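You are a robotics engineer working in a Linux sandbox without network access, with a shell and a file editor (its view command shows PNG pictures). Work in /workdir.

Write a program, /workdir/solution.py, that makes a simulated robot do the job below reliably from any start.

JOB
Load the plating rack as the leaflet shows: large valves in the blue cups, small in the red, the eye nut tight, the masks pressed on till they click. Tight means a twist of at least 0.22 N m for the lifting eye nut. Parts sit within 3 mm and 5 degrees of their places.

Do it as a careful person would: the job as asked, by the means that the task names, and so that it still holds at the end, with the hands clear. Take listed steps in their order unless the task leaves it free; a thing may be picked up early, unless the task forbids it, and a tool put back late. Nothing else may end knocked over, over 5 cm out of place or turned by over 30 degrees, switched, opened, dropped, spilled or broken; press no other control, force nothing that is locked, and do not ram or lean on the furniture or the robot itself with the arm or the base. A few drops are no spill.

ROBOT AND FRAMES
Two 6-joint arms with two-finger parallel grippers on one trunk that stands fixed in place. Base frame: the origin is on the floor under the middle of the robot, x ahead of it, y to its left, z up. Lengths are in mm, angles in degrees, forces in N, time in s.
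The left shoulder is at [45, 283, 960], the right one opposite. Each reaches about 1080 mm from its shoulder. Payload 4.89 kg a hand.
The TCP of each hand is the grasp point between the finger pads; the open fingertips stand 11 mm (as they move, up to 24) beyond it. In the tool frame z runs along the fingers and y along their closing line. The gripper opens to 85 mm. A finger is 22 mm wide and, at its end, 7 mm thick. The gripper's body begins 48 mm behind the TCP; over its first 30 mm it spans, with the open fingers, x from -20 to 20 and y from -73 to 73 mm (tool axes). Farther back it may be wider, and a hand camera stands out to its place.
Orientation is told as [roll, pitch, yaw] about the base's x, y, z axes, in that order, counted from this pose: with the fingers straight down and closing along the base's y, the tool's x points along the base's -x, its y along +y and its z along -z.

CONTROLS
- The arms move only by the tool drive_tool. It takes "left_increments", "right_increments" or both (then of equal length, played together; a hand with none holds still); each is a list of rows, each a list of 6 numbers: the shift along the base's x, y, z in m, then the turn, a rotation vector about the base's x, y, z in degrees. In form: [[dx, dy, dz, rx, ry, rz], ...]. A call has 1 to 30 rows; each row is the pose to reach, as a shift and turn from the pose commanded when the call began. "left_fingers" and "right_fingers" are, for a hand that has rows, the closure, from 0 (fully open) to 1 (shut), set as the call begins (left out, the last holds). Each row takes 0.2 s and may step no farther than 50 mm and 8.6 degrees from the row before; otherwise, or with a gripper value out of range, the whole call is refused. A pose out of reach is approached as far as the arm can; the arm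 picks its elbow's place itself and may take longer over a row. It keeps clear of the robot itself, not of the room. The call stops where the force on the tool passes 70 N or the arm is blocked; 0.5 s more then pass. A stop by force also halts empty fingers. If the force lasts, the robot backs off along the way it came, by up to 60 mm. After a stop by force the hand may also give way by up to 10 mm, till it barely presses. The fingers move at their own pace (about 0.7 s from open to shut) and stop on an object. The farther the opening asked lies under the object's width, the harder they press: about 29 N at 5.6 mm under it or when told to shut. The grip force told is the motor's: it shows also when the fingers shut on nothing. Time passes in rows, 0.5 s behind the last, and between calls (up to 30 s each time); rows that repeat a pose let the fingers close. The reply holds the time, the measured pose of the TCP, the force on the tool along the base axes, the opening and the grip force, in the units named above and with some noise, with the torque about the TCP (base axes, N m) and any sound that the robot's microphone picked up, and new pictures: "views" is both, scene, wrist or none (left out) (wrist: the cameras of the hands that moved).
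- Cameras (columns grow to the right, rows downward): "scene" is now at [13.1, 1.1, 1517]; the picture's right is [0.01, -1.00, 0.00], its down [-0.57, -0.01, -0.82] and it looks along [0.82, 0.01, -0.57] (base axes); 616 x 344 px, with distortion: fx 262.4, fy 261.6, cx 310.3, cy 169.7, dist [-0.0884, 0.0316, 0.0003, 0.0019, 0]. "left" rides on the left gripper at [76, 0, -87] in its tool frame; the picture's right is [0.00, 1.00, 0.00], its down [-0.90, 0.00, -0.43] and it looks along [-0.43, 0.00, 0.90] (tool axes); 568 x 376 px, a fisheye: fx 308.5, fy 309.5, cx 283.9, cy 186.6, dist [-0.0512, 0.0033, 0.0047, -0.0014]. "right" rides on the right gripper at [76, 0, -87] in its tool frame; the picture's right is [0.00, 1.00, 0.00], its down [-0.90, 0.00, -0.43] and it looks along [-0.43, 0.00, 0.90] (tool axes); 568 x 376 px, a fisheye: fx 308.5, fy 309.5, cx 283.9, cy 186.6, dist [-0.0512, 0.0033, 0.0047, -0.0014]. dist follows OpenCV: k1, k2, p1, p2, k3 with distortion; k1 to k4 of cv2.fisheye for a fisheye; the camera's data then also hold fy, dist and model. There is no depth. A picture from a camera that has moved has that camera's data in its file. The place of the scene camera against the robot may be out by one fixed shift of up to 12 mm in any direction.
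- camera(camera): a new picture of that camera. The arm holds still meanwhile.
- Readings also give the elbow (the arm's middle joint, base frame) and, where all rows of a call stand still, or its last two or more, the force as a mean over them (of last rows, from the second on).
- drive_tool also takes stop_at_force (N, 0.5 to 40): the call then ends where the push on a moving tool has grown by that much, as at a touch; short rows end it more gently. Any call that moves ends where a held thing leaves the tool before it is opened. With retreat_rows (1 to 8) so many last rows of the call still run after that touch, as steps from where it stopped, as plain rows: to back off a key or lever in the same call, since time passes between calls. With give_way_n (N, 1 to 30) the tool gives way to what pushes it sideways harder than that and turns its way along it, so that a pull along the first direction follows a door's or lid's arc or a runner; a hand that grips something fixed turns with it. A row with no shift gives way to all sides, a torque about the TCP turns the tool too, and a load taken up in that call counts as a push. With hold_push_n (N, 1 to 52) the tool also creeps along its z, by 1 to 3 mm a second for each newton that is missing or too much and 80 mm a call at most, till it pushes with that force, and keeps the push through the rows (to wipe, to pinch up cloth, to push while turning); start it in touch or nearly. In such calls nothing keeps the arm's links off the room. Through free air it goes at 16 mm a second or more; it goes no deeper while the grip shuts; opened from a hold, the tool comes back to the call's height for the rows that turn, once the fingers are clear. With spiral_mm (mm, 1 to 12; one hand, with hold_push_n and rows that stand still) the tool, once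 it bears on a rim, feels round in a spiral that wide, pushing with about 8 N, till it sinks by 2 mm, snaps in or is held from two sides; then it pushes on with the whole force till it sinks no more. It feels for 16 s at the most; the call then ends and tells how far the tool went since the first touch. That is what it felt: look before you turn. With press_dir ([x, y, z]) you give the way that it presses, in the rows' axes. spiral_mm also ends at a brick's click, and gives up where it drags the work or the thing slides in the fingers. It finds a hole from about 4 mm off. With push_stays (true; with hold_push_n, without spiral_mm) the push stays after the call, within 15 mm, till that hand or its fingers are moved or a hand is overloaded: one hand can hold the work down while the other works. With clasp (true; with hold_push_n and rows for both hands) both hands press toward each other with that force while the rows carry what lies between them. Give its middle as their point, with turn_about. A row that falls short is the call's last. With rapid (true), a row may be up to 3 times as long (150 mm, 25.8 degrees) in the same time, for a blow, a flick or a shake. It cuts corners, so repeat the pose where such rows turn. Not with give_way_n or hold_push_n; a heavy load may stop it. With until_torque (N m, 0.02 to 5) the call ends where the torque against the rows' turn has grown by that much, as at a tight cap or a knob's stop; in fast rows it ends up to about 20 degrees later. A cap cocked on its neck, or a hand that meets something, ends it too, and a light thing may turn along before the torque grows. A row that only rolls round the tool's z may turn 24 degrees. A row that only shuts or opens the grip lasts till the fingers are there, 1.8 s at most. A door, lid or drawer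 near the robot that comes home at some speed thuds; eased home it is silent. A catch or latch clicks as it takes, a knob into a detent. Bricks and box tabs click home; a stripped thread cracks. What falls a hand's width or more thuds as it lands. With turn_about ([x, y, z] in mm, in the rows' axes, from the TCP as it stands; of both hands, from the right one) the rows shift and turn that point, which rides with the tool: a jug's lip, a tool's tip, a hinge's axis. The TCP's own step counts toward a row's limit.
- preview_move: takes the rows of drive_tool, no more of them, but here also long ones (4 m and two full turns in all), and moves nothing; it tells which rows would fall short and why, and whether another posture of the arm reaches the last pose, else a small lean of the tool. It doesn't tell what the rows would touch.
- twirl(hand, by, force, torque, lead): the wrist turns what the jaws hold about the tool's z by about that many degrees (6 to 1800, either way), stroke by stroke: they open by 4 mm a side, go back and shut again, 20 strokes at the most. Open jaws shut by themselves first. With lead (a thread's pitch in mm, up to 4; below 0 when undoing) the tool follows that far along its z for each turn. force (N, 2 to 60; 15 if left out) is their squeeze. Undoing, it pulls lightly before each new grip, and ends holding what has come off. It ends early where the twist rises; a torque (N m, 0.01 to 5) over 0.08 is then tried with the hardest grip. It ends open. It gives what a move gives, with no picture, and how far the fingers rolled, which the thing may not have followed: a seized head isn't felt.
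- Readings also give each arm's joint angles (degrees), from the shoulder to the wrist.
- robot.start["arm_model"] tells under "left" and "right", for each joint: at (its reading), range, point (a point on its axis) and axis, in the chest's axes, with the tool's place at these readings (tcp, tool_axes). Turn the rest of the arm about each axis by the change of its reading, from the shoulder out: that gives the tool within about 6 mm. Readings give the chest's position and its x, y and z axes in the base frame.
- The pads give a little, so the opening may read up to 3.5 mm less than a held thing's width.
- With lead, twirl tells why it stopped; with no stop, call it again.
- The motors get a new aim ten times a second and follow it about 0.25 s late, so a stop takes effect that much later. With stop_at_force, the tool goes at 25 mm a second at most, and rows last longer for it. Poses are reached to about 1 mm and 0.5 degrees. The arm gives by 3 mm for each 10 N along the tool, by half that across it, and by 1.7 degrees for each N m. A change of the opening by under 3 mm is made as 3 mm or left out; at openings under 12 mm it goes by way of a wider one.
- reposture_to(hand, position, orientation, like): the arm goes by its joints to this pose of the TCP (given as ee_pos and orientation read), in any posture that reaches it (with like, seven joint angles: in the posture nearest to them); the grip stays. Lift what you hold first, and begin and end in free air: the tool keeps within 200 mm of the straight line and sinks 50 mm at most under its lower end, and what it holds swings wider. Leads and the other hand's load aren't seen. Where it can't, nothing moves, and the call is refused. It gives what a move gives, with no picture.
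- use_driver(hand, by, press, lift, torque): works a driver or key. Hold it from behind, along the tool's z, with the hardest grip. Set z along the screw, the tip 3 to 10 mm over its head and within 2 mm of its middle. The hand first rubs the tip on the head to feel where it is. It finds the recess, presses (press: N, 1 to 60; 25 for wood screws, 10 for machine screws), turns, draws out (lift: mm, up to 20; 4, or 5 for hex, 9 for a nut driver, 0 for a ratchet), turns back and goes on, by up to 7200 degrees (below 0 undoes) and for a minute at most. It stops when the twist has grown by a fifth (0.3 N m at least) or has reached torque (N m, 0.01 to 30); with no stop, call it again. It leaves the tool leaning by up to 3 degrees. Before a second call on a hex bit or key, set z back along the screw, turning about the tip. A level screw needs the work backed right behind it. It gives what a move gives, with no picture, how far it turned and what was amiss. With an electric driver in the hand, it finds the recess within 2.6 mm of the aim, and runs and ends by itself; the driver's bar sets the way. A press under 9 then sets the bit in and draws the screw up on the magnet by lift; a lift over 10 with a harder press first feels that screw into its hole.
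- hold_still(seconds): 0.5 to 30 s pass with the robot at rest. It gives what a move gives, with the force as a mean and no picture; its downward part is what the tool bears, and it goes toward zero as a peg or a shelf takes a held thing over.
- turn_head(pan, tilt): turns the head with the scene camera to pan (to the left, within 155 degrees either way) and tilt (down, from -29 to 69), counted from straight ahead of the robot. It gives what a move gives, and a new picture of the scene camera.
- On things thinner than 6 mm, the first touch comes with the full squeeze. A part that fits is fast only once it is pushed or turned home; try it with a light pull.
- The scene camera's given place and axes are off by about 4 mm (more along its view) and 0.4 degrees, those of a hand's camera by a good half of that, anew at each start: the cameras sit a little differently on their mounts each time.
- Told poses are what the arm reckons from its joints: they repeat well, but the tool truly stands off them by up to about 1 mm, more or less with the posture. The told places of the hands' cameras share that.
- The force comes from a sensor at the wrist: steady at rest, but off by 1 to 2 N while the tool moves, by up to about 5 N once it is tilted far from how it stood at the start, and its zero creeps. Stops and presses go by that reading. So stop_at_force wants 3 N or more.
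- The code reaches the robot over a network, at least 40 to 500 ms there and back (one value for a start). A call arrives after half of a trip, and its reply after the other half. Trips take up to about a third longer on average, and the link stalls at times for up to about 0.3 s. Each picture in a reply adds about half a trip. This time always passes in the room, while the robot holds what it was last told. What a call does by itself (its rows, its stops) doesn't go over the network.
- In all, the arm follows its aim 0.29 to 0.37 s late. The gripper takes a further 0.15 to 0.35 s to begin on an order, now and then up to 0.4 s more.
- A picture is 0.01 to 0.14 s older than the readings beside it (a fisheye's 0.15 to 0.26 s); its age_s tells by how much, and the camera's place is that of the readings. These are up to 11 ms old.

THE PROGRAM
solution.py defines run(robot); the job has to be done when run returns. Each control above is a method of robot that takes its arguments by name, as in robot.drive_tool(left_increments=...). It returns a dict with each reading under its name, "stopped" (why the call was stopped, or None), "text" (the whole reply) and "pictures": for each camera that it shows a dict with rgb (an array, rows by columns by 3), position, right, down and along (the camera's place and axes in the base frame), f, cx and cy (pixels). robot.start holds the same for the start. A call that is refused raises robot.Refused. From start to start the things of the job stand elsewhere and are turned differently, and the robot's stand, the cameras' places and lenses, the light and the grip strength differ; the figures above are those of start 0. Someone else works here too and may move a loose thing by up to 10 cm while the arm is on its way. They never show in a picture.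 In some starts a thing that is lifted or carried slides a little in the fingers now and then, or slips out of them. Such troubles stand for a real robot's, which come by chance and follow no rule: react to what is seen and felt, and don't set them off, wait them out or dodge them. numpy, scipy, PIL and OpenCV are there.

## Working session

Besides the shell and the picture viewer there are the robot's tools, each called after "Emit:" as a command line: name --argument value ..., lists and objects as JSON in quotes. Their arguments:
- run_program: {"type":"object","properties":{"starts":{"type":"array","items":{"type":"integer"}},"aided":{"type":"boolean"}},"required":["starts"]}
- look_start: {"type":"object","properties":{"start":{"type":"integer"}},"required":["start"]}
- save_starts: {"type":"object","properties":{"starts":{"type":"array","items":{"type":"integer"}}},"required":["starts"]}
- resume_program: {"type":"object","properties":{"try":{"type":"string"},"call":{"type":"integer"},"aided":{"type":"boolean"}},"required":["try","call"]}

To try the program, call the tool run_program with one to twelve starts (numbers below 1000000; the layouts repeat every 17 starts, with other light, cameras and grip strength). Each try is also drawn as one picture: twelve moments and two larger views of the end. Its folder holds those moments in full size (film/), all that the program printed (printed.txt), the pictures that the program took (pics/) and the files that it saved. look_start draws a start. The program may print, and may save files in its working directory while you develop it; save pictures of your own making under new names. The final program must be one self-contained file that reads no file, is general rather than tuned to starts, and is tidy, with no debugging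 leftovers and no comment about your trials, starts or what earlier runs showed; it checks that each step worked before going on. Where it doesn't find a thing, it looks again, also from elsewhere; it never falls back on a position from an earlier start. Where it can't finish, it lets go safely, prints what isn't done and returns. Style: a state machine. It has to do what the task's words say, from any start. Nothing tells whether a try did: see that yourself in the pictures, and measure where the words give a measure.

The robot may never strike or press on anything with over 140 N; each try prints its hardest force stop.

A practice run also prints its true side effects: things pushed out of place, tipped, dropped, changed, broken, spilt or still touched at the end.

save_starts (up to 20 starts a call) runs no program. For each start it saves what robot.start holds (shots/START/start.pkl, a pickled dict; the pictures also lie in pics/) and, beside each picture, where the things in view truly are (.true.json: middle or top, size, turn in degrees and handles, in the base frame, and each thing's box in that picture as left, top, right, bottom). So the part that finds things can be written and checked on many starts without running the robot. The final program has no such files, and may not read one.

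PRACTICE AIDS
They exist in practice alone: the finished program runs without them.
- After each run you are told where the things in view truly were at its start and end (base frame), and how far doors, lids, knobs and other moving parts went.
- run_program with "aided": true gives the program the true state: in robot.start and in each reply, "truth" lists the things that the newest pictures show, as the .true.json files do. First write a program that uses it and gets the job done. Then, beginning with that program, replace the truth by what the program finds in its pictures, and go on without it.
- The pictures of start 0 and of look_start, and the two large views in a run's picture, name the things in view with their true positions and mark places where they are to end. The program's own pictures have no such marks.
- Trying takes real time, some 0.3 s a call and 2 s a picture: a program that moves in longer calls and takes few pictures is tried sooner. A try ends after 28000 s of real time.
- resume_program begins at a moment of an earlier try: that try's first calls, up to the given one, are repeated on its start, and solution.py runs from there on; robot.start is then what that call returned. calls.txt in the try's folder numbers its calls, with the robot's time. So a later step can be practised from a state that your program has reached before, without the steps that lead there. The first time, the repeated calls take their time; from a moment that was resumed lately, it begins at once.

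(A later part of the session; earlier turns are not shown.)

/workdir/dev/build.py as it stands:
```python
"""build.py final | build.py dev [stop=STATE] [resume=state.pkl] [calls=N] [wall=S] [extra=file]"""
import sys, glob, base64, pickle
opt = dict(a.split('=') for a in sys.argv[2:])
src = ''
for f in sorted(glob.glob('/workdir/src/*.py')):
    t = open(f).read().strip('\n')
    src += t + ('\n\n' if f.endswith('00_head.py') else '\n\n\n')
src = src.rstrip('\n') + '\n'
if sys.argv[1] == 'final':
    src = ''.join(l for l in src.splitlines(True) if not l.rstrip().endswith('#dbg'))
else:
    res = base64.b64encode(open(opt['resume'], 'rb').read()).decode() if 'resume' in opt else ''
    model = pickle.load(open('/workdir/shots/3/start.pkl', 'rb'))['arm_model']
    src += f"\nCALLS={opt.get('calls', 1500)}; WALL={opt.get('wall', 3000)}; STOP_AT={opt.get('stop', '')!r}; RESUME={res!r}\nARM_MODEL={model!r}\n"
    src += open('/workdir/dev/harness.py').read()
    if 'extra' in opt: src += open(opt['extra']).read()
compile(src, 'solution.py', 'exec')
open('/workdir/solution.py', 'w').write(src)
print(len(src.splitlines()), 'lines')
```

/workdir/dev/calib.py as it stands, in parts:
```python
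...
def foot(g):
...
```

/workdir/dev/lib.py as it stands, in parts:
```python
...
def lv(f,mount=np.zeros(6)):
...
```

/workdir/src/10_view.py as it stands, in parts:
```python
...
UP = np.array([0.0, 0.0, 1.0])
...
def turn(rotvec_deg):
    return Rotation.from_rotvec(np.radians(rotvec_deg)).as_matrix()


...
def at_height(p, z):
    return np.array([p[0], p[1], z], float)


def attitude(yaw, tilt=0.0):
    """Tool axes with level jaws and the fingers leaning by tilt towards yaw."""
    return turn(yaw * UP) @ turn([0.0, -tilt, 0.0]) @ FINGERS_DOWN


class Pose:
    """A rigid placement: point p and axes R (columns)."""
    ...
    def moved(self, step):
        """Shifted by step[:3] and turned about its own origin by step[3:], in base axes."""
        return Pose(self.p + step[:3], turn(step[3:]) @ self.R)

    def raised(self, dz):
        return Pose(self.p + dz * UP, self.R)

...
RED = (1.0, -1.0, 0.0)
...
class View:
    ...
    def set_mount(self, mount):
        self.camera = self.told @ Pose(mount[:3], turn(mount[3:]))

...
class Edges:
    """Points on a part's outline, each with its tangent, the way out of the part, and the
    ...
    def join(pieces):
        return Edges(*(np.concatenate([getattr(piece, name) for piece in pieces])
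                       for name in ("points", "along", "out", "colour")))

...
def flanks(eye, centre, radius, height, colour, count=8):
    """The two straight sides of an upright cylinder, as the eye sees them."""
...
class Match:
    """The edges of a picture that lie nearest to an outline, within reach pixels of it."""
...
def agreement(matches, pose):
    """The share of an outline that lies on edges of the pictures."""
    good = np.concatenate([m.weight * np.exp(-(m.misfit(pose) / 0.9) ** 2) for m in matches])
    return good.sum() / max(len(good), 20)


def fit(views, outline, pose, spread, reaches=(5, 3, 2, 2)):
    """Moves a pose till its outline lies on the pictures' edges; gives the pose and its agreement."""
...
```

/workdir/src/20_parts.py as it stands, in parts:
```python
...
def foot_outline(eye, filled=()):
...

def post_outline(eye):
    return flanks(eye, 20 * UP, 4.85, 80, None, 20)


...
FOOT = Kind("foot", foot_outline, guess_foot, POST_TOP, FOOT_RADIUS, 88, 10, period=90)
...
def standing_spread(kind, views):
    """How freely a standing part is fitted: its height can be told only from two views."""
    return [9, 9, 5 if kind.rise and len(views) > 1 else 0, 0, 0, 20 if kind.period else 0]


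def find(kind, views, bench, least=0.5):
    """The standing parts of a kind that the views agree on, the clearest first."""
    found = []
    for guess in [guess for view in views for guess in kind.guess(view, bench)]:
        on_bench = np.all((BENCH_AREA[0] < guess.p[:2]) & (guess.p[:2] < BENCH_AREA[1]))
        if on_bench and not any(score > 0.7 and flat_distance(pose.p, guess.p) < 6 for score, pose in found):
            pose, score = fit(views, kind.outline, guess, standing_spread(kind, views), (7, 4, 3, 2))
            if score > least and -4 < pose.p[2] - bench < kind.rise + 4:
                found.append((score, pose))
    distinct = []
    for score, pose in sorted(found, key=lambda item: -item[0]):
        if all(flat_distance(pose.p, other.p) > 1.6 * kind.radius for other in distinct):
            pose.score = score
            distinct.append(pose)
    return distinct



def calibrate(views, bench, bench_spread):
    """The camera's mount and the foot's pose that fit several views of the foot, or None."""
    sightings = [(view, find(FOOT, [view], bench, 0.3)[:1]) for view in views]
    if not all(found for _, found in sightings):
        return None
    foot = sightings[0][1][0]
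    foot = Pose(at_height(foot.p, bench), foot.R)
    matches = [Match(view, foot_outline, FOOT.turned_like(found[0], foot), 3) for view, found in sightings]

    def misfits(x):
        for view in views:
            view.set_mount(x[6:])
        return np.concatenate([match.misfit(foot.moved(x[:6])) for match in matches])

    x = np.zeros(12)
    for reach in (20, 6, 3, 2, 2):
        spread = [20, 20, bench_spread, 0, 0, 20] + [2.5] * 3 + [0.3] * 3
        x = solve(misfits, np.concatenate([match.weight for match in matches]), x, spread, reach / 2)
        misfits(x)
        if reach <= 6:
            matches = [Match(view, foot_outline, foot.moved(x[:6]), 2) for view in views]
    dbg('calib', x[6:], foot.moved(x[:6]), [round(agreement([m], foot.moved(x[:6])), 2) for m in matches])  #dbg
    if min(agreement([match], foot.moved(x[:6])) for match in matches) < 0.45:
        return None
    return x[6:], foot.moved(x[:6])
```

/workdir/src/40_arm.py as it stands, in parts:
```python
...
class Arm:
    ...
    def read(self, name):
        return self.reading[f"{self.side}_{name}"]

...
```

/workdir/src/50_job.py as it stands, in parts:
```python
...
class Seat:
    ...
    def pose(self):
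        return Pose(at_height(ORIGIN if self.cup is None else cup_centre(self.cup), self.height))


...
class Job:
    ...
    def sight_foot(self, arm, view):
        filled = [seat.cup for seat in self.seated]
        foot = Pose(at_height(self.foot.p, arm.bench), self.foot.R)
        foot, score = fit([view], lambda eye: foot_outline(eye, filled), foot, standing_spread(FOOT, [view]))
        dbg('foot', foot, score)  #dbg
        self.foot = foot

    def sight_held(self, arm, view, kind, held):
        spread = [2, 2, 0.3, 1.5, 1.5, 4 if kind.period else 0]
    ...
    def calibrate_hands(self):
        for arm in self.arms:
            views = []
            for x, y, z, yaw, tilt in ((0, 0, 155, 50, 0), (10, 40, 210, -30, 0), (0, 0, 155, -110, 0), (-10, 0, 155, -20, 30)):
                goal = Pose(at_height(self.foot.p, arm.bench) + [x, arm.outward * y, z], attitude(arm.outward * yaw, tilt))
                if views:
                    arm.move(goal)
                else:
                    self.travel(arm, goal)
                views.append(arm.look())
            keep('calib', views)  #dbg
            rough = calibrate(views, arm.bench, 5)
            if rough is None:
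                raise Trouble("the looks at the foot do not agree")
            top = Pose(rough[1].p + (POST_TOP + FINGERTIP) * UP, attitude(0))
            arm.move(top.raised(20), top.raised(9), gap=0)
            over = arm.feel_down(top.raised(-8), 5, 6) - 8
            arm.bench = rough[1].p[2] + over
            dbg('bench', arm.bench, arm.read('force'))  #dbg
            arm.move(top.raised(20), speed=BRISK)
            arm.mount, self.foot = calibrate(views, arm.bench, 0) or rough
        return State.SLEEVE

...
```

View /workdir/pics/a.png

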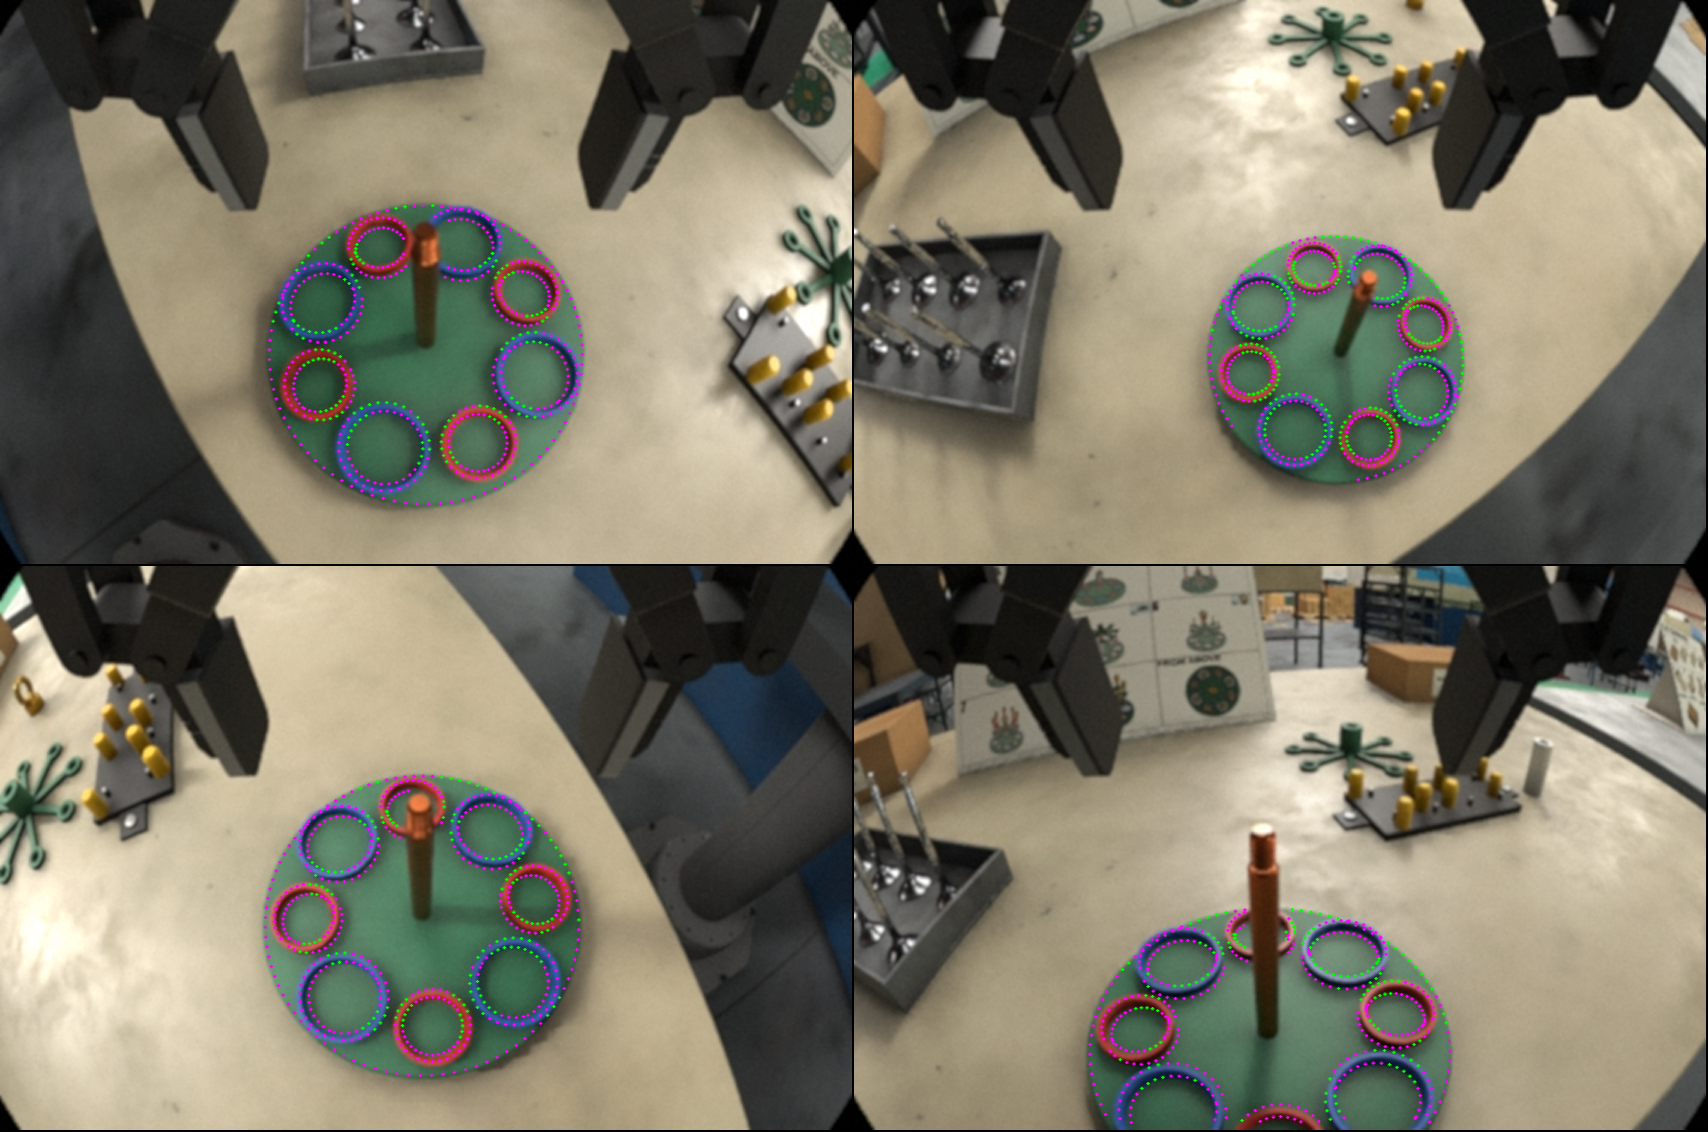

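```bash
cd /workdir && python - <<'EOF'
p='src/20_parts.py'; s=open(p).read()
s=s.replace('''def post_outline(eye):
    return flanks(eye, 20 * UP, 4.85, 80, None, 20)
''','''def bare_foot_outline(eye):
    return Edges.join([foot_outline(eye), flanks(eye, 30 * UP, 5, 70, RED, 35), flanks(eye, 106 * UP, 4, 9, RED, 9)])
''')
s=s.replace('''    """How freely a standing part is fitted: its height can be told only from two views."""
    return [9, 9, 5 if kind.rise and len(views) > 1 else 0, 0, 0, 20 if kind.period else 0]''','''    """How freely a standing part is fitted: a small one's height can be told only from two views."""
    return [9, 9, 5 if kind is FOOT or len(views) > 1 else 0, 0, 0, 20 if kind.period else 0]''')
s=s.replace("if score > least and -4 < pose.p[2] - bench < kind.rise + 4:","if score > least and (kind is FOOT or -4 < pose.p[2] - bench < kind.rise + 4):")
s=s.replace("matches = [Match(view, foot_outline, foot.moved(x[:6]), 2) for view in views]","matches = [Match(view, bare_foot_outline, foot.moved(x[:6]), 3) for view in views]")
s=s.replace("spread = [20, 20, bench_spread, 0, 0, 20] + [2.5] * 3 + [0.3] * 3","spread = [20, 20, bench_spread, 0.1, 0.1, 20] + [2.5] * 3 + [0.3] * 3")
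s=s.replace("[round(agreement([m], foot.moved(x[:6])), 2) for m in matches]","np.array([agreement([m], foot.moved(x[:6])) for m in matches])")
open(p,'w').write(s)
p='src/50_job.py'; s=open(p).read()
s=s.replace("((0, 0, 155, 50, 0), (10, 40, 210, -30, 0), (0, 0, 155, -110, 0), (-10, 0, 155, -20, 30))","((-25, 0, 160, 95), (-25, 0, 160, -15), (-25, 0, 160, -125), (20, 35, 160, -50))").replace("for x, y, z, yaw, tilt in","for x, y, z, yaw in").replace("attitude(arm.outward * yaw, tilt))","attitude(arm.outward * yaw))")
s=s.replace("foot, score = fit([view], lambda eye: foot_outline(eye, filled), foot, standing_spread(FOOT, [view]))","foot, score = fit([view], lambda eye: foot_outline(eye, filled), foot, [9, 9, 0.5, 0, 0, 20])")
s=s.replace("rough = calibrate(views, arm.bench, 5)","rough = calibrate(views, arm.bench, 0)").replace("top.raised(20), top.raised(9), gap=0","top.raised(20), top.raised(8), gap=0")
s=s.replace("        self.foot = foot\n\n    def sight_held","        self.foot = foot\n\n    def sight_held")
s=s.replace("foot = Pose(at_height(self.foot.p, arm.bench), self.foot.R)","foot = Pose(at_height(self.foot.p, arm.bench), turn(self.foot.yaw * UP))")
open(p,'w').write(s)
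EOF
cat > dev/t4.py <<'EOF'
exec(open('/workdir/dev/lib.py').read())
for V in ([lv(f'runs/008_start3/pics/{n:03d}_left.png') for n in (43,45,48,50)],[lv(f'runs/008_start3/pics/{n:03d}_right.png') for n in (25,27,30,32)],[lv(f'runs/007_start12/rc{k}.pkl') for k in range(4)]):
  for sub,sp in ((V,5),(V,0),(V[:3],0)):
    for v in V: v.set_mount(np.zeros(6))
    r=calibrate(sub,740,sp)
EOF
python dev/t4.py; python dev/build.py dev calls=420 wall=1300
```

```text
calib [-0.47 -0.51  5.18  0.06 -0.01  0.12] <[689.76  -0.21 740.2 ] y29.9 l0.2> [0.75 0.76 0.74 0.63]
calib [-0.49 -0.71  5.31  0.03 -0.01  0.11] <[689.78  -0.22 740.  ] y29.9 l0.2> [0.75 0.76 0.74 0.63]
calib [-0.31 -0.75  5.31  0.01 -0.07  0.23] <[689.75  -0.23 740.  ] y29.7 l0.1> [0.75 0.75 0.74]
calib [-0.01 -2.21 -1.77  0.15  0.1   0.06] <[688.11  -0.85 738.24] y29.5 l0.1> [0.72 0.8  0.77 0.69]
calib [-0.1  -0.19 -2.95  0.42  0.12  0.08] <[687.96  -0.89 740.  ] y29.5 l0.2> [0.7  0.79 0.76 0.6 ]
calib [-0.07 -1.91 -3.22  0.05  0.12 -0.02] <[688.13  -0.87 740.  ] y29.6 l0.1> [0.73 0.8  0.78]
calib [-1.32 -2.12 -3.71 -0.07  0.41 -0.06] <[691.07  -0.62 738.83] y20.3 l0.0> [0.75 0.85 0.83 0.75]
calib [-1.38 -0.6  -4.5   0.15  0.43 -0.05] <[690.97  -0.64 740.  ] y20.3 l0.1> [0.73 0.84 0.83 0.72]
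calib [-1.35 -1.78 -4.7  -0.1   0.42 -0.04] <[691.08  -0.61 740.  ] y20.3 l0.1> [0.75 0.85 0.84]
1089 lines
```

Emit:
run_program --starts '[12,3]' --aided true

```text
start 12: the program ran to its end; ended at 415 s after 255 calls; force stops 0; side effects: none; picture: runs/009_start12/film.png
truly, at the start (base frame, mm): plating rack foot middle [918.0, 0.0, 798.0], turned -92.0 degrees; unplated intake valve middle [879.0, 348.0, 796.0], turned -113.0 degrees; unplated exhaust valve middle [837.0, 249.0, 796.0], turned -113.0 degrees; unplated intake valve middle [914.0, 275.0, 796.0], turned -113.0 degrees; unplated exhaust valve middle [858.0, 299.0, 796.0], turned -113.0 degrees; unplated intake valve middle [817.0, 199.0, 796.0], turned -113.0 degrees; unplated exhaust valve middle [935.0, 325.0, 796.0], turned -113.0 degrees; unplated intake valve middle [893.0, 226.0, 796.0], turned -113.0 degrees; unplated exhaust valve middle [872.0, 176.0, 796.0], turned -113.0 degrees; spacer sleeve middle [874.0, -345.0, 769.0], turned -96.0 degrees; stem spider middle [1033.0, -197.0, 757.0], turned -86.0 degrees; tip mask middle [835.0, -155.0, 759.0], turned -90.0 degrees; tip mask middle [825.0, -193.0, 759.0], turned -94.0 degrees; tip mask middle [828.0, -241.0, 759.0], turned -102.0 degrees; tip mask middle [835.0, -275.0, 759.0], turned -90.0 degrees; tip mask middle [875.0, -155.0, 759.0], turned -90.0 degrees
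truly, at the end (base frame, mm): plating rack foot middle [684.0, -2.0, 798.0], turned -87.0 degrees; unplated intake valve middle [709.0, -57.0, 804.0], turned -143.0 degrees; unplated exhaust valve middle [628.0, 18.0, 804.0], turned -120.0 degrees; unplated intake valve middle [630.0, -27.0, 804.0], turned -123.0 degrees; unplated exhaust valve middle [664.0, -59.0, 804.0], turned -139.0 degrees; unplated intake valve middle [659.0, 51.0, 804.0], turned -130.0 degrees; unplated exhaust valve middle [740.0, -22.0, 804.0], turned -126.0 degrees; unplated intake valve middle [738.0, 24.0, 804.0], turned -120.0 degrees; unplated exhaust valve middle [705.0, 54.0, 804.0], turned -117.0 degrees; spacer sleeve middle [684.0, -2.0, 781.0], turned -81.0 degrees; stem spider middle [1093.0, -272.0, 757.0], turned -93.0 degrees; tip mask middle [835.0, -155.0, 759.0], turned -90.0 degrees; tip mask middle [828.0, -241.0, 759.0], turned -102.0 degrees; tip mask middle [835.0, -275.0, 759.0], turned -90.0 degrees; tip mask middle [875.0, -155.0, 759.0], turned -90.0 degrees; tip mask middle [861.0, -183.0, 759.0], turned -93.0 degrees
olution.py", line 741, in run
    self.state = steps[self.state]()
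                 ~~~~~~~~~~~~~~~~~^^
  File "solution.py", line 995, in load_spider
    self.load(HUB_SEAT)
    ~~~~~~~~~^^^^^^^^^^
  File "solution.py", line 932, in load
    arm, held = self.pick(seat.kind)
                ~~~~~~~~~^^^^^^^^^^^
  File "solution.py", line 862, in pick
    held = self.grasp(arm, kind, self.close_look(arm, kind, rough, R), R)
                                 ~~~~~~~~~~~~~~~^^^^^^^^^^^^^^^^^^^^^
  File "solution.py", line 829, in close_look
    arm.move(hover, speed=BRISK)
    ~~~~~~~~^^^^^^^^^^^^^^^^^^^^
  File "solution.py", line 667, in move
    stopped = self.drive(poses[len(poses) * call // calls:len(poses) * (call + 1) // calls], gap, **options)
  File "solution.py", line 653, in drive
    raise Trouble("the arm fell short of its aim")
<run_path>.Trouble: the arm fell short of its aim

calls 255 wall 509

start 3: the program ran to its end; ended at 121 s after 70 calls; force stops 0; side effects: pl sleeve is still touched; picture: runs/009_start3/film.png
truly, at the start (base frame, mm): plating rack foot middle [900.0, 0.0, 798.0], turned -84.0 degrees; unplated intake valve middle [882.0, 364.0, 796.0], turned -120.0 degrees; unplated exhaust valve middle [828.0, 271.0, 796.0], turned -120.0 degrees; unplated intake valve middle [907.0, 288.0, 796.0], turned -120.0 degrees; unplated exhaust valve middle [855.0, 318.0, 796.0], turned -120.0 degrees; unplated intake valve middle [801.0, 224.0, 796.0], turned -120.0 degrees; unplated exhaust valve middle [934.0, 334.0, 796.0], turned -120.0 degrees; unplated intake valve middle [880.0, 241.0, 796.0], turned -120.0 degrees; unplated exhaust valve middle [853.0, 194.0, 796.0], turned -120.0 degrees; spacer sleeve middle [847.0, -341.0, 769.0], turned -103.0 degrees; stem spider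 middle [980.0, -190.0, 757.0], turned -92.0 degrees; tip mask middle [826.0, -155.0, 759.0], turned -86.0 degrees; tip mask middle [842.0, -185.0, 759.0], turned -91.0 degrees; tip mask middle [841.0, -214.0, 759.0], turned -88.0 degrees; tip mask middle [844.0, -273.0, 759.0], turned -96.0 degrees; tip mask middle [881.0, -143.0, 759.0], turned -86.0 degrees
truly, at the end (base frame, mm): plating rack foot middle [688.0, -1.0, 798.0], turned -83.0 degrees; unplated intake valve middle [882.0, 364.0, 796.0], turned -120.0 degrees; unplated exhaust valve middle [828.0, 271.0, 796.0], turned -120.0 degrees; unplated intake valve middle [907.0, 288.0, 796.0], turned -120.0 degrees; unplated exhaust valve middle [855.0, 318.0, 796.0], turned -120.0 degrees; unplated intake valve middle [801.0, 224.0, 796.0], turned -120.0 degrees; unplated exhaust valve middle [934.0, 334.0, 796.0], turned -120.0 degrees; unplated intake valve middle [880.0, 241.0, 796.0], turned -120.0 degrees; unplated exhaust valve middle [853.0, 194.0, 796.0], turned -120.0 degrees; spacer sleeve middle [688.0, 0.0, 871.0], turned -89.0 degrees; stem spider middle [980.0, -190.0, 757.0], turned -92.0 degrees; tip mask middle [826.0, -155.0, 759.0], turned -86.0 degrees; tip mask middle [842.0, -185.0, 759.0], turned -91.0 degrees; tip mask middle [841.0, -214.0, 759.0], turned -88.0 degrees; tip mask middle [844.0, -273.0, 759.0], turned -96.0 degrees; tip mask middle [881.0, -143.0, 759.0], turned -86.0 degrees
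Traceback (most recent call last):
  File "solution.py", line 1086, in run
    job.run()
    ~~~~~~~^^
  File "solution.py", line 741, in run
    self.state = steps[self.state]()
                 ~~~~~~~~~~~~~~~~~^^
  File "solution.py", line 984, in load_sleeve
    self.load(SLEEVE_SEAT)
    ~~~~~~~~~^^^^^^^^^^^^^
  File "solution.py", line 933, in load
    self.insert(arm, seat, held, -arm.outward * 20)
    ~~~~~~~~~~~^^^^^^^^^^^^^^^^^^^^^^^^^^^^^^^^^^^^
  File "solution.py", line 919, in insert
    raise Trouble(f"the {seat.kind.name} does not go in")
<run_path>.Trouble: the sleeve does not go in

calls 70 wall 150
```

```bash
cd /workdir && cat > dev/lg.sh <<'EOF'
#!/bin/bash
# lg.sh run from to [all]
awk -v a=$2 -v b=$3 '{n=$1; gsub(/[\[\]]/,"",n); if (n+0>=a && n+0<=b) print}' /workdir/runs/$1/log.txt | { if [ -z "$4" ]; then grep -v "^[0-9]* [lr] t[0-9.]* n[0-9]* \( \|fingers=0.[0-9]* \)\[.* g [0-9.]* [0-9.]* $"; else cat; fi; } | sed 's/stopped in row \([0-9]*\) ([a-z]* hand): the force on the tool changed by as.*/TOUCH\1/; s/  */ /g; s/\[ /[/g; s/ \]/]/g' | cut -c1-${W:-210}
EOF
chmod +x dev/lg.sh; W=420 dev/lg.sh 009_start12 17 110; echo; W=420 dev/lg.sh 009_start3 17 110
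```

```text
 [26] calib [-1.5 -1.73 -4.69 -0.08 0.51 -0.31] <[684.65 -3.78 740.] y25.3 l0.0> [0.79 0.78 0.81 0.8]
27 r t53.5 n10 fingers=1.0 [685.1, -4.0, 888.5] [0.0, 0.1, -0.1] F [-0.2, -0.1, 0.9] Tz 0.02 g 0.0 33.9 
28 r t56.2 n15 stop_at=5 [684.8, -4.1, 881.0] [0.0, 0.1, -0.1] F [0.1, -0.2, 1.2] Tz 0.01 g 0.0 34.1 TOUCH10
 [28] bench 740.6 [0.1, -0.2, 1.2]
 [29] calib [-1.5 -1.47 -5.23 -0.08 0.51 -0.31] <[684.66 -3.78 740.6] y25.3 l0.1> [0.79 0.78 0.81 0.8]
 [40] calib [-0.8 -1.09 -0.21 -0.24 0.39 0.03] <[683.23 -2.75 740.] y25.3 l0.1> [0.81 0.72 0.8 0.72]
41 l t84.2 n10 fingers=1.0 [683.1, -3.4, 888.0] [-0.1, -0.1, -0.1] F [-0.5, -0.5, -0.3] Tz 0.01 g 0.0 34.1 
42 l t87.0 n15 stop_at=5 [682.8, -3.3, 880.8] [-0.1, -0.1, -0.1] F [0.2, -0.5, -0.2] Tz 0.01 g 0.0 35.0 TOUCH11
 [42] bench 740.4 [0.2, -0.5, -0.2]
 [43] calib [-0.8 -0.91 -0.57 -0.24 0.39 0.03] <[683.23 -2.75 740.4] y25.3 l0.1> [0.81 0.72 0.8 0.72]
 [43] STATE SLEEVE wall 104
 [53] sleeve [874.8 -346.4 740.3]:0.86
 [53] large valve [890.9 225.3 745.2]:0.74 [815.3 198.7 745.5]:0.71 [911.7 275. 745.3]:0.71 [877.1 347.6 745.6]:0.65
 [53] small valve [870.5 175.7 745.1]:0.76 [835.8 248.5 745.7]:0.75 [856.6 298.1 745.6]:0.73 [933.1 324.6 744.]:0.59 [890.8 225.4 737.7]:0.57 [874.6 346.8 743.2]:0.52
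 [53] spider [1032.9 -197.9 741.3]:0.74
 [53] eye nut
 [53] mask [835.5 -276.8 748.1]:0.89 [828.3 -242.7 748.6]:0.87 [835.1 -156.7 749.]:0.85 [861.4 -185.1 748.9]:0.85 [825.4 -194.7 749.]:0.84 [867. -286.2 748.8]:0.79 [875.2 -156.7 748.8]:0.79 [884.4 -238.7 747.4]:0.63
 [53] attitude (0.0, 5.1437578812581375, 0)
 [58] close sleeve <[874.46 -346.23 741.09] y0.0 l0.0> 0.74 TRUE [874.0, -345.0, 769.0] z[740.0, 798.0] y-96.0 t0
60 r t114.6 n6 stop_at=7 [874.5, -346.0, 805.4] [0.0, -0.4, 5.1] F [0.0, -0.2, 0.6] Tz 0.03 g 37.6 0.0 
61 r t116.2 n1 fingers=1.0 [874.5, -346.0, 805.4] [0.0, -0.4, 5.1] F [0.2, -0.2, 0.5] Tz 0.01 g 21.6 43.9 
 [65] foot <[684.78 -4.22 740.13] y25.2 l0.0> 0.78
 [65] held <[682.83 -2.27 868.79] y14.9 l0.7> shift [-0.26 -0.39 -0.29] 0.65 TRUE [683.0, -1.0, 897.0] z[868.0, 926.0] y-81.0 t1
 [67] foot <[684.73 -3.79 740.45] y25.2 l0.0> 0.78
 [67] held <[684.98 -3.53 863.29] y14.9 l0.1> shift [0.36 0.13 -0.4] 0.62 TRUE [684.0, -2.0, 892.0] z[863.0, 921.0] y-81.0 t1
 [68] goal [683.97 -2.8 817.45] off [0.23 0.2 0.45]
69 r t129.1 n12 stop_at=5 [683.6, -2.5, 904.5] [-0.6, -0.9, 20.0] F [-0.1, -0.2, 0.3] Tz 0.02 g 21.6 43.6 
70 r t133.7 n19 stop_at=8 [684.0, -2.5, 817.3] [-0.6, -0.9, 20.0] F [-0.1, -0.4, 4.0] Tz 0.02 g 21.6 43.6 
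 [70] short -0.15 off [0.03 0.3 -0.15]
 [74] foot <[684.54 -3.51 740.08] y25.2 l0.0> 0.75
 [74] seated sleeve <[684.82 -3.4 752.08] y25.2 l0.4> off [0.28 0.12 0.] 0.61 TRUE [684.0, -2.0, 781.0] z[752.0, 810.0] y-81.0 t0
 [74] STATE VALVES wall 165
 [74] attitude (np.float64(54.209000316626415), -13.201698778113855, 0)
 [81] close large valve <[892.09 225.04 744.03] y0.0 l0.0> 0.69 TRUE [893.0, 226.0, 796.0] z[744.0, 848.0] y-113.0 t0
83 l t155.9 n8 stop_at=7 [892.6, 225.8, 844.7] [0.0, 0.3, -12.9] F [0.1, -0.6, -0.4] Tz 0.0 g 23.1 0.1 
84 l t157.2 n1 fingers=1.0 [892.6, 225.7, 844.6] [0.0, 0.3, -12.9] F [-0.1, -0.7, -0.6] Tz 0.0 g 6.5 43.0 
 [88] foot <[682.48 -3.29 740.13] y25.3 l0.0> 0.86
 [88] held <[739.59 23.25 868.52] y-6.8 l1.2> shift [0.52 1.13 -0.01] 0.81 TRUE [740.0, 24.0, 921.0] z[868.0, 973.0] y-120.0 t0
 [90] foot <[683.41 -2.89 740.14] y25.3 l0.0> 0.72
 [90] held <[737.31 23.1 764.23] y-6.8 l1.3> shift [-0.01 -0.06 0.1] 0.63 TRUE [737.0, 23.0, 816.0] z[764.0, 869.0] y-120.0 t1
 [91] goal [734.4 23.63 852.66] off [0.4 0.77 -0.16]
92 l t169.7 n7 stop_at=5 [735.2, 24.0, 853.1] [0.1, -1.5, -19.7] F [-0.5, -1.0, 3.2] Tz 0.03 g 6.5 43.3 
 [92] short 0.44 off [0.8 0.37 0.44]
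 [96] foot <[683.01 -3.01 740.41] y25.3 l0.0> 0.78
 [96] seated large valve <[737.82 23.88 752.41] y25.3 l1.3> off [0.55 1.27 0.] 0.66 TRUE [738.0, 24.0, 804.0] z[752.0, 856.0] y-120.0 t0
 [96] STATE VALVES wall 206
 [96] attitude (0.44999999999999996, -1.3395591869904955, 0)
 [102] close large valve <[815.99 198.57 744.06] y0.0 l0.0> 0.81 TRUE [817.0, 199.0, 796.0] z[744.0, 848.0] y-113.0 t0
104 l t186.2 n8 stop_at=7 [817.0, 198.8, 844.9] [0.1, 0.1, -1.1] F [-0.1, -0.3, 0.0] Tz 0.02 g 22.8 0.1 
105 l t187.5 n1 fingers=1.0 [817.0, 198.8, 844.8] [0.1, 0.1, -1.1] F [-0.2, -0.5, -0.1] Tz 0.02 g 6.5 42.5 
 [109] foot <[683.32 -3.14 740.15] y25.3 l0.0> 0.74
 [109] held <[657.71 52.75 869.43] y-18.7 l1.1> shift [-0.19 1.03 -0.03] 0.53 TRUE [659.0, 52.0, 921.0] z[869.0, 973.0] y-131.0 t0

 [26] calib [-0.72 -1.1 -2.76 0.16 0.36 -0.51] <[687.77 -1.09 740.] y29.7 l0.0> [0.74 0.73 0.76 0.73]
27 r t50.4 n10 fingers=1.0 [687.3, -0.9, 888.1] [-0.2, 0.0, 0.2] F [0.3, -0.3, 1.1] Tz -0.01 g 0.0 30.7 
28 r t53.1 n15 stop_at=5 [687.5, -1.2, 880.7] [-0.2, 0.0, 0.2] F [0.4, -0.6, 0.8] Tz 0.01 g 0.0 31.1 TOUCH11
 [28] bench 740.3 [0.4, -0.6, 0.8]
 [29] calib [-0.73 -0.97 -3.03 0.16 0.36 -0.52] <[687.77 -1.09 740.3] y29.7 l0.0> [0.74 0.73 0.76 0.73]
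 [40] calib [-0.37 -1.07 5.48 -0.03 0.01 -0.13] <[689.47 -0.35 740.] y29.7 l0.2> [0.76 0.7 0.71 0.7]
41 l t79.5 n10 fingers=1.0 [689.0, -0.1, 888.2] [0.2, -0.2, 0.0] F [-0.7, 0.0, -0.1] Tz 0.0 g 0.0 31.5 
42 l t82.2 n15 stop_at=5 [689.2, -0.2, 881.5] [0.2, -0.2, 0.0] F [-1.1, 0.0, 0.6] Tz 0.01 g 0.0 31.3 TOUCH10
 [42] bench 741.1 [-1.1, 0.0, 0.6]
 [43] calib [-0.36 -0.62 4.49 -0.03 0.01 -0.14] <[689.48 -0.35 741.1] y29.7 l0.2> [0.76 0.7 0.71 0.7]
 [43] STATE SLEEVE wall 102
 [53] sleeve [847.2 -341.3 739.7]:0.77
 [53] large valve [908.3 288.2 744.1]:0.66 [881.2 241.1 744.4]:0.66 [882.8 365.1 744.2]:0.54 [802.9 223.9 741.7]:0.53
 [53] small valve [854.8 194.1 743.]:0.61 [829. 271.2 744.7]:0.57 [881.1 364.6 751.]:0.54 [855.8 317.9 744.6]:0.53
 [53] spider [979.2 -189. 739.7]:0.71
 [53] eye nut
 [53] mask [840.5 -214.9 749.3]:0.91 [840.9 -185.9 749.6]:0.87 [824.6 -156. 749.]:0.87 [871. -227. 748.2]:0.75 [874.2 -195.5 748.4]:0.74 [843.8 -273.4 747.2]:0.67 [877.4 -284.9 745.3]:0.66 [881.3 -142.3 746.2]:0.55
 [53] attitude (0.0, 5.711747738445861, 0)
 [58] close sleeve <[846.4 -341.28 739.61] y0.0 l0.0> 0.74 TRUE [847.0, -341.0, 769.0] z[740.0, 798.0] y-103.0 t0
60 r t108.0 n6 stop_at=7 [846.6, -341.7, 804.1] [0.2, 0.3, 5.3] F [-0.1, 0.0, 0.6] Tz -0.02 g 37.6 0.1 
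61 r t109.4 n1 fingers=1.0 [846.6, -341.7, 804.3] [0.2, 0.3, 5.3] F [0.1, -0.2, 0.5] Tz -0.02 g 22.0 39.1 
 [65] foot <[687.88 -1.22 739.96] y29.8 l0.0> 0.76
 [65] held <[689.43 -0.29 870.11] y14.3 l0.9> shift [-0.2 -0.56 -0.2] 0.62 TRUE [690.0, 0.0, 900.0] z[870.0, 929.0] y-89.0 t1
 [67] foot <[687.97 -1.09 740.24] y29.8 l0.0> 0.76
 [67] held <[687.72 -0.8 863.22] y14.3 l0.5> shift [-0.16 0.21 -0.09] 0.59 TRUE [688.0, 0.0, 893.0] z[864.0, 922.0] y-89.0 t0
 [68] goal [687.61 -0.74 817.02] off [0.29 0.14 0.68]
69 r t121.3 n12 stop_at=5 [687.7, -0.5, 906.5] [-0.4, -0.4, 19.6] F [0.2, -0.1, 0.0] Tz 0.0 g 22.0 39.0 TOUCH12
 [69] short 89.48 off [0.09 0.24 89.48]
```

```bash
cd /workdir && W=200 dev/lg.sh 009_start12 109 300 | grep -E "goal|short|seated|close|attitude|stop_at=5|held" | sed 's/TRUE//; s/ z\[[^]]*\]//' | cut -c1-170; dev/lg.sh 009_start12 245 300 all
```

```text
 [109] held <[657.71 52.75 869.43] y-18.7 l1.1> shift [-0.19 1.03 -0.03] 0.53  [659.0, 52.0, 921.0] y-131.0 t0
 [111] held <[658.9 52.43 763.82] y-18.7 l1.4> shift [0.58 1.32 -0.1] 0.55  [659.0, 52.0, 816.0] y-131.0 t1
 [112] goal [657.28 53.22 853.04] off [0.92 0.68 0.16]
113 l t200.0 n7 stop_at=5 [658.4, 53.6, 853.4] [-1.8, -1.3, -19.7] F [-0.6, -0.2, 0.2] Tz 0.03 g 6.5 42.7 TOUCH7
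 [113] short 0.36 off [1.12 0.38 0.36]
 [117] seated large valve <[657.88 50.8 752.08] y25.3 l2.7> off [-0.19 -0.4 0.] 0.73  [659.0, 51.0, 804.0] y-130.0 t0
 [117] attitude (0.0, -9.67610032717639, 0)
 [123] close large valve <[913.29 274.94 743.82] y0.0 l0.0> 0.71  [914.0, 275.0, 796.0] y-113.0 t0
 [130] held <[629.43 -27.7 868.97] y-10.2 l3.7> shift [-0.28 0.84 -0.05] 0.5  [630.0, -28.0, 921.0] y-123.0 t0
 [132] held <[629.88 -28.27 763.8] y-10.2 l2.6> shift [0.36 -0.59 0.22] 0.68  [627.0, -26.0, 816.0] y-123.0 t4
 [133] goal [625.96 -27.38 852.72] off [-0.76 0.78 0.38]
134 l t231.6 n7 stop_at=5 [626.5, -27.4, 852.6] [0.2, -1.6, -19.9] F [0.1, -0.3, 0.5] Tz 0.01 g 6.5 43.2 TOUCH7
 [134] short -0.12 off [0.54 -0.02 -0.12]
 [138] seated large valve <[629.56 -27.05 751.84] y25.2 l1.3> off [0.38 1.02 0.] 0.59  [630.0, -27.0, 804.0] y-123.0 t0
 [138] attitude (np.float64(70.28117683219257), 9.920502289089665, 0)
 [144] close large valve <[878.93 348.04 743.53] y0.0 l0.0> 0.75  [879.0, 348.0, 796.0] y-113.0 t0
 [151] held <[709.26 -57. 869.37] y-29.8 l0.8> shift [0.21 -0.09 0.14] 0.77  [709.0, -56.0, 922.0] y-143.0 t0
 [153] held <[708.41 -56.53 764.72] y-29.7 l2.7> shift [-0.5 0.49 0.03] 0.63  [708.0, -56.0, 817.0] y-143.0 t1
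 [154] goal [702.65 -55.23 853.63] off [-0.25 -0.27 0.27]
155 l t264.0 n7 stop_at=5 [702.6, -55.5, 853.6] [0.2, -3.5, -19.8] F [0.5, -0.3, 3.2] Tz 0.03 g 6.5 42.6 
 [155] short -0.03 off [-0.05 -0.27 -0.03]
 [159] seated large valve <[707.71 -56.95 752.28] y25.4 l4.3> off [-0.96 -0.14 0.] 0.61  [709.0, -57.0, 804.0] y-143.0 t0
 [159] attitude (0.0, -16.788275455043564, 0)
 [165] close small valve <[871.13 175.48 744.85] y0.0 l0.0> 0.75  [872.0, 176.0, 796.0] y-113.0 t0
 [172] held <[703.06 54.3 869.22] y-3.2 l1.9> shift [0.28 -0.11 -0.03] 0.76  [704.0, 55.0, 920.0] y-116.0 t0
 [174] held <[703.95 54.68 764.36] y-3.2 l0.5> shift [0.44 0.39 0.02] 0.61  [703.0, 55.0, 815.0] y-116.0 t1
 [175] goal [701.35 54.24 853.45] off [0.15 0.06 -0.05]
176 l t294.9 n7 stop_at=5 [701.9, 54.1, 854.2] [-0.1, -1.3, -20.0] F [0.2, -0.7, 0.0] Tz 0.0 g 6.5 42.4 TOUCH7
 [176] short 0.75 off [0.55 -0.14 0.75]
 [180] seated small valve <[700.84 54.3 752.27] y25.3 l1.0> off [-2.67 0.9 0.] 0.59  [705.0, 54.0, 804.0] y-117.0 t0
 [180] attitude (0.0, -12.479759304920316, 0)
 [186] close small valve <[837.04 248.31 744.09] y0.0 l0.0> 0.9  [837.0, 249.0, 796.0] y-113.0 t0
 [193] held <[627.54 18.64 869.59] y-7.2 l1.1> shift [0.44 1.16 0.] 0.59  [628.0, 19.0, 922.0] y-120.0 t0
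 [195] held <[626.74 17.66 764.49] y-7.2 l3.4> shift [-0.17 0.18 -0.1] 0.68  [628.0, 19.0, 817.0] y-120.0 t1
 [196] goal [622.81 21.15 852.79] off [0.29 -0.35 -0.09]
197 l t325.8 n7 stop_at=5 [623.1, 21.1, 853.4] [-1.1, -3.0, -19.9] F [-0.1, 0.1, 0.6] Tz 0.01 g 6.5 43.0 TOUCH7
 [197] short 0.61 off [0.29 -0.05 0.61]
 [201] seated small valve <[624.71 19.18 752.02] y25.3 l2.1> off [-2.43 2.02 0.] 0.5  [628.0, 18.0, 804.0] y-120.0 t0
 [201] attitude (0.44999999999999996, 6.286339290556411, 0)
 [207] close small valve <[857.8 298.3 744.45] y0.0 l0.0> 0.85  [858.0, 299.0, 796.0] y-113.0 t0
 [214] held <[663.92 -59.8 868.2] y-26.2 l2.3> shift [0.63 0.29 0.05] 0.75  [664.0, -59.0, 920.0] y-139.0 t0
 [216] held <[663.06 -58.73 764.39] y-26.1 l0.2> shift [0.1 -0.08 0.02] 0.54  [662.0, -58.0, 816.0] y-139.0 t2
 [217] goal [659.33 -57.75 852.74] off [-0.03 -0.45 -0.44]
218 l t357.6 n7 stop_at=5 [659.4, -58.3, 853.3] [0.1, -2.3, -19.9] F [-1.0, -0.2, -0.5] Tz 0.01 g 6.5 42.5 TOUCH7
 [218] short 0.56 off [0.07 -0.55 0.56]
 [222] seated small valve <[660.36 -57.82 752.35] y25.2 l0.8> off [-2.56 1.13 0.] 0.64  [664.0, -59.0, 804.0] y-139.0 t0
 [222] attitude (5.0, -6.247436195905296, 5)
 [228] close small valve <[934.13 324.78 743.89] y0.0 l0.0> 0.7  [935.0, 325.0, 796.0] y-113.0 t0
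 [235] held <[740.2 -22.71 869.77] y-13.8 l1.0> shift [0.3 0.33 -0.02] 0.84  [741.0, -22.0, 921.0] y-127.0 t0
 [237] held <[739.73 -22.68 763.63] y-13.8 l4.8> shift [-0.39 0.21 -0.15] 0.63  [740.0, -23.0, 816.0] y-127.0 t1
 [238] goal [730.38 -20.1 853.26] off [0.22 0.3 -0.26]
239 l t390.2 n7 stop_at=5 [730.8, -19.8, 853.6] [0.1, -10.3, -20.0] F [-0.2, -0.4, 4.0] Tz 0.03 g 6.5 42.4 
 [239] short 0.34 off [0.42 0.3 0.34]
 [243] seated small valve <[736.89 -22.25 752.22] y25.3 l1.5> off [-2.64 0.86 0.] 0.67  [740.0, -22.0, 804.0] y-126.0 t0
 [243] attitude (30.0, 12.846086283596383, 30)
 [250] close spider <[1034.08 -198.61 740.15] y26.6 l0.0> 0.1  [1093.0, -272.0, 757.0] y-93.0 t0
245 l t400.2 n12 fingers=0.0 [560.2, 399.8, 1039.6] [0.0, -0.2, 0.0] F [-0.2, -0.7, -0.8] Tz -0.01 g 85.2 0.1 
246 r t403.6 n13 fingers=0.0 [1004.5, -142.4, 940.9] [-0.1, -30.3, 12.6] F [0.6, -0.2, -0.7] Tz 0.03 g 84.8 0.2 
247 r t405.6 n6 [1005.1, -142.2, 843.4] [-0.1, -30.3, 12.6] F [0.7, 0.2, 0.1] Tz 0.01 g 84.8 0.0 
249 r t407.4 n4 [1032.7, -198.0, 819.7] [-0.1, -30.2, 12.6] F [0.6, 0.5, -0.2] Tz 0.01 g 84.8 0.0 
 [250] close spider <[1034.08 -198.61 740.15] y26.6 l0.0> 0.1 TRUE [1093.0, -272.0, 757.0] z[740.0, 774.0] y-93.0 t0
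251 r t410.1 n7 [1032.6, -197.5, 940.9] [-0.1, -30.3, 12.6] F [0.8, 0.2, -0.4] Tz 0.0 g 84.8 0.1 
252 r t411.5 n2 fingers=0.0 [1063.2, -217.1, 940.5] [-0.1, -30.3, 12.6] F [0.8, -0.3, -0.4] Tz 0.06 g 84.8 0.1 
253 r t413.5 n6 [1064.1, -217.3, 842.8] [-0.1, -30.3, 12.6] F [0.9, 0.1, 0.2] Tz 0.03 g 84.8 0.0 
255 r t415.2 n5 [1082.5, -259.6, 825.3] [-0.1, -30.3, 12.6] F [1.1, 0.2, -0.3] Tz 0.03 g 84.8 0.1 
```

```bash
cd /workdir && python dev/kv.py 009_start12 65,67,74,88,90,96,222,228 2.2 && ls runs/009_start12/state* | tr '\n' ' '
```

```text
runs/009_start12/state_0000.pkl runs/009_start12/state_0016.pkl runs/009_start12/state_0043.pkl runs/009_start12/state_0074.pkl runs/009_start12/state_0096.pkl runs/009_start12/state_0117.pkl runs/009_start12/state_0138.pkl runs/009_start12/state_0159.pkl runs/009_start12/state_0180.pkl runs/009_start12/state_0201.pkl runs/009_start12/state_0222.pkl runs/009_start12/state_0243.pkl 
```

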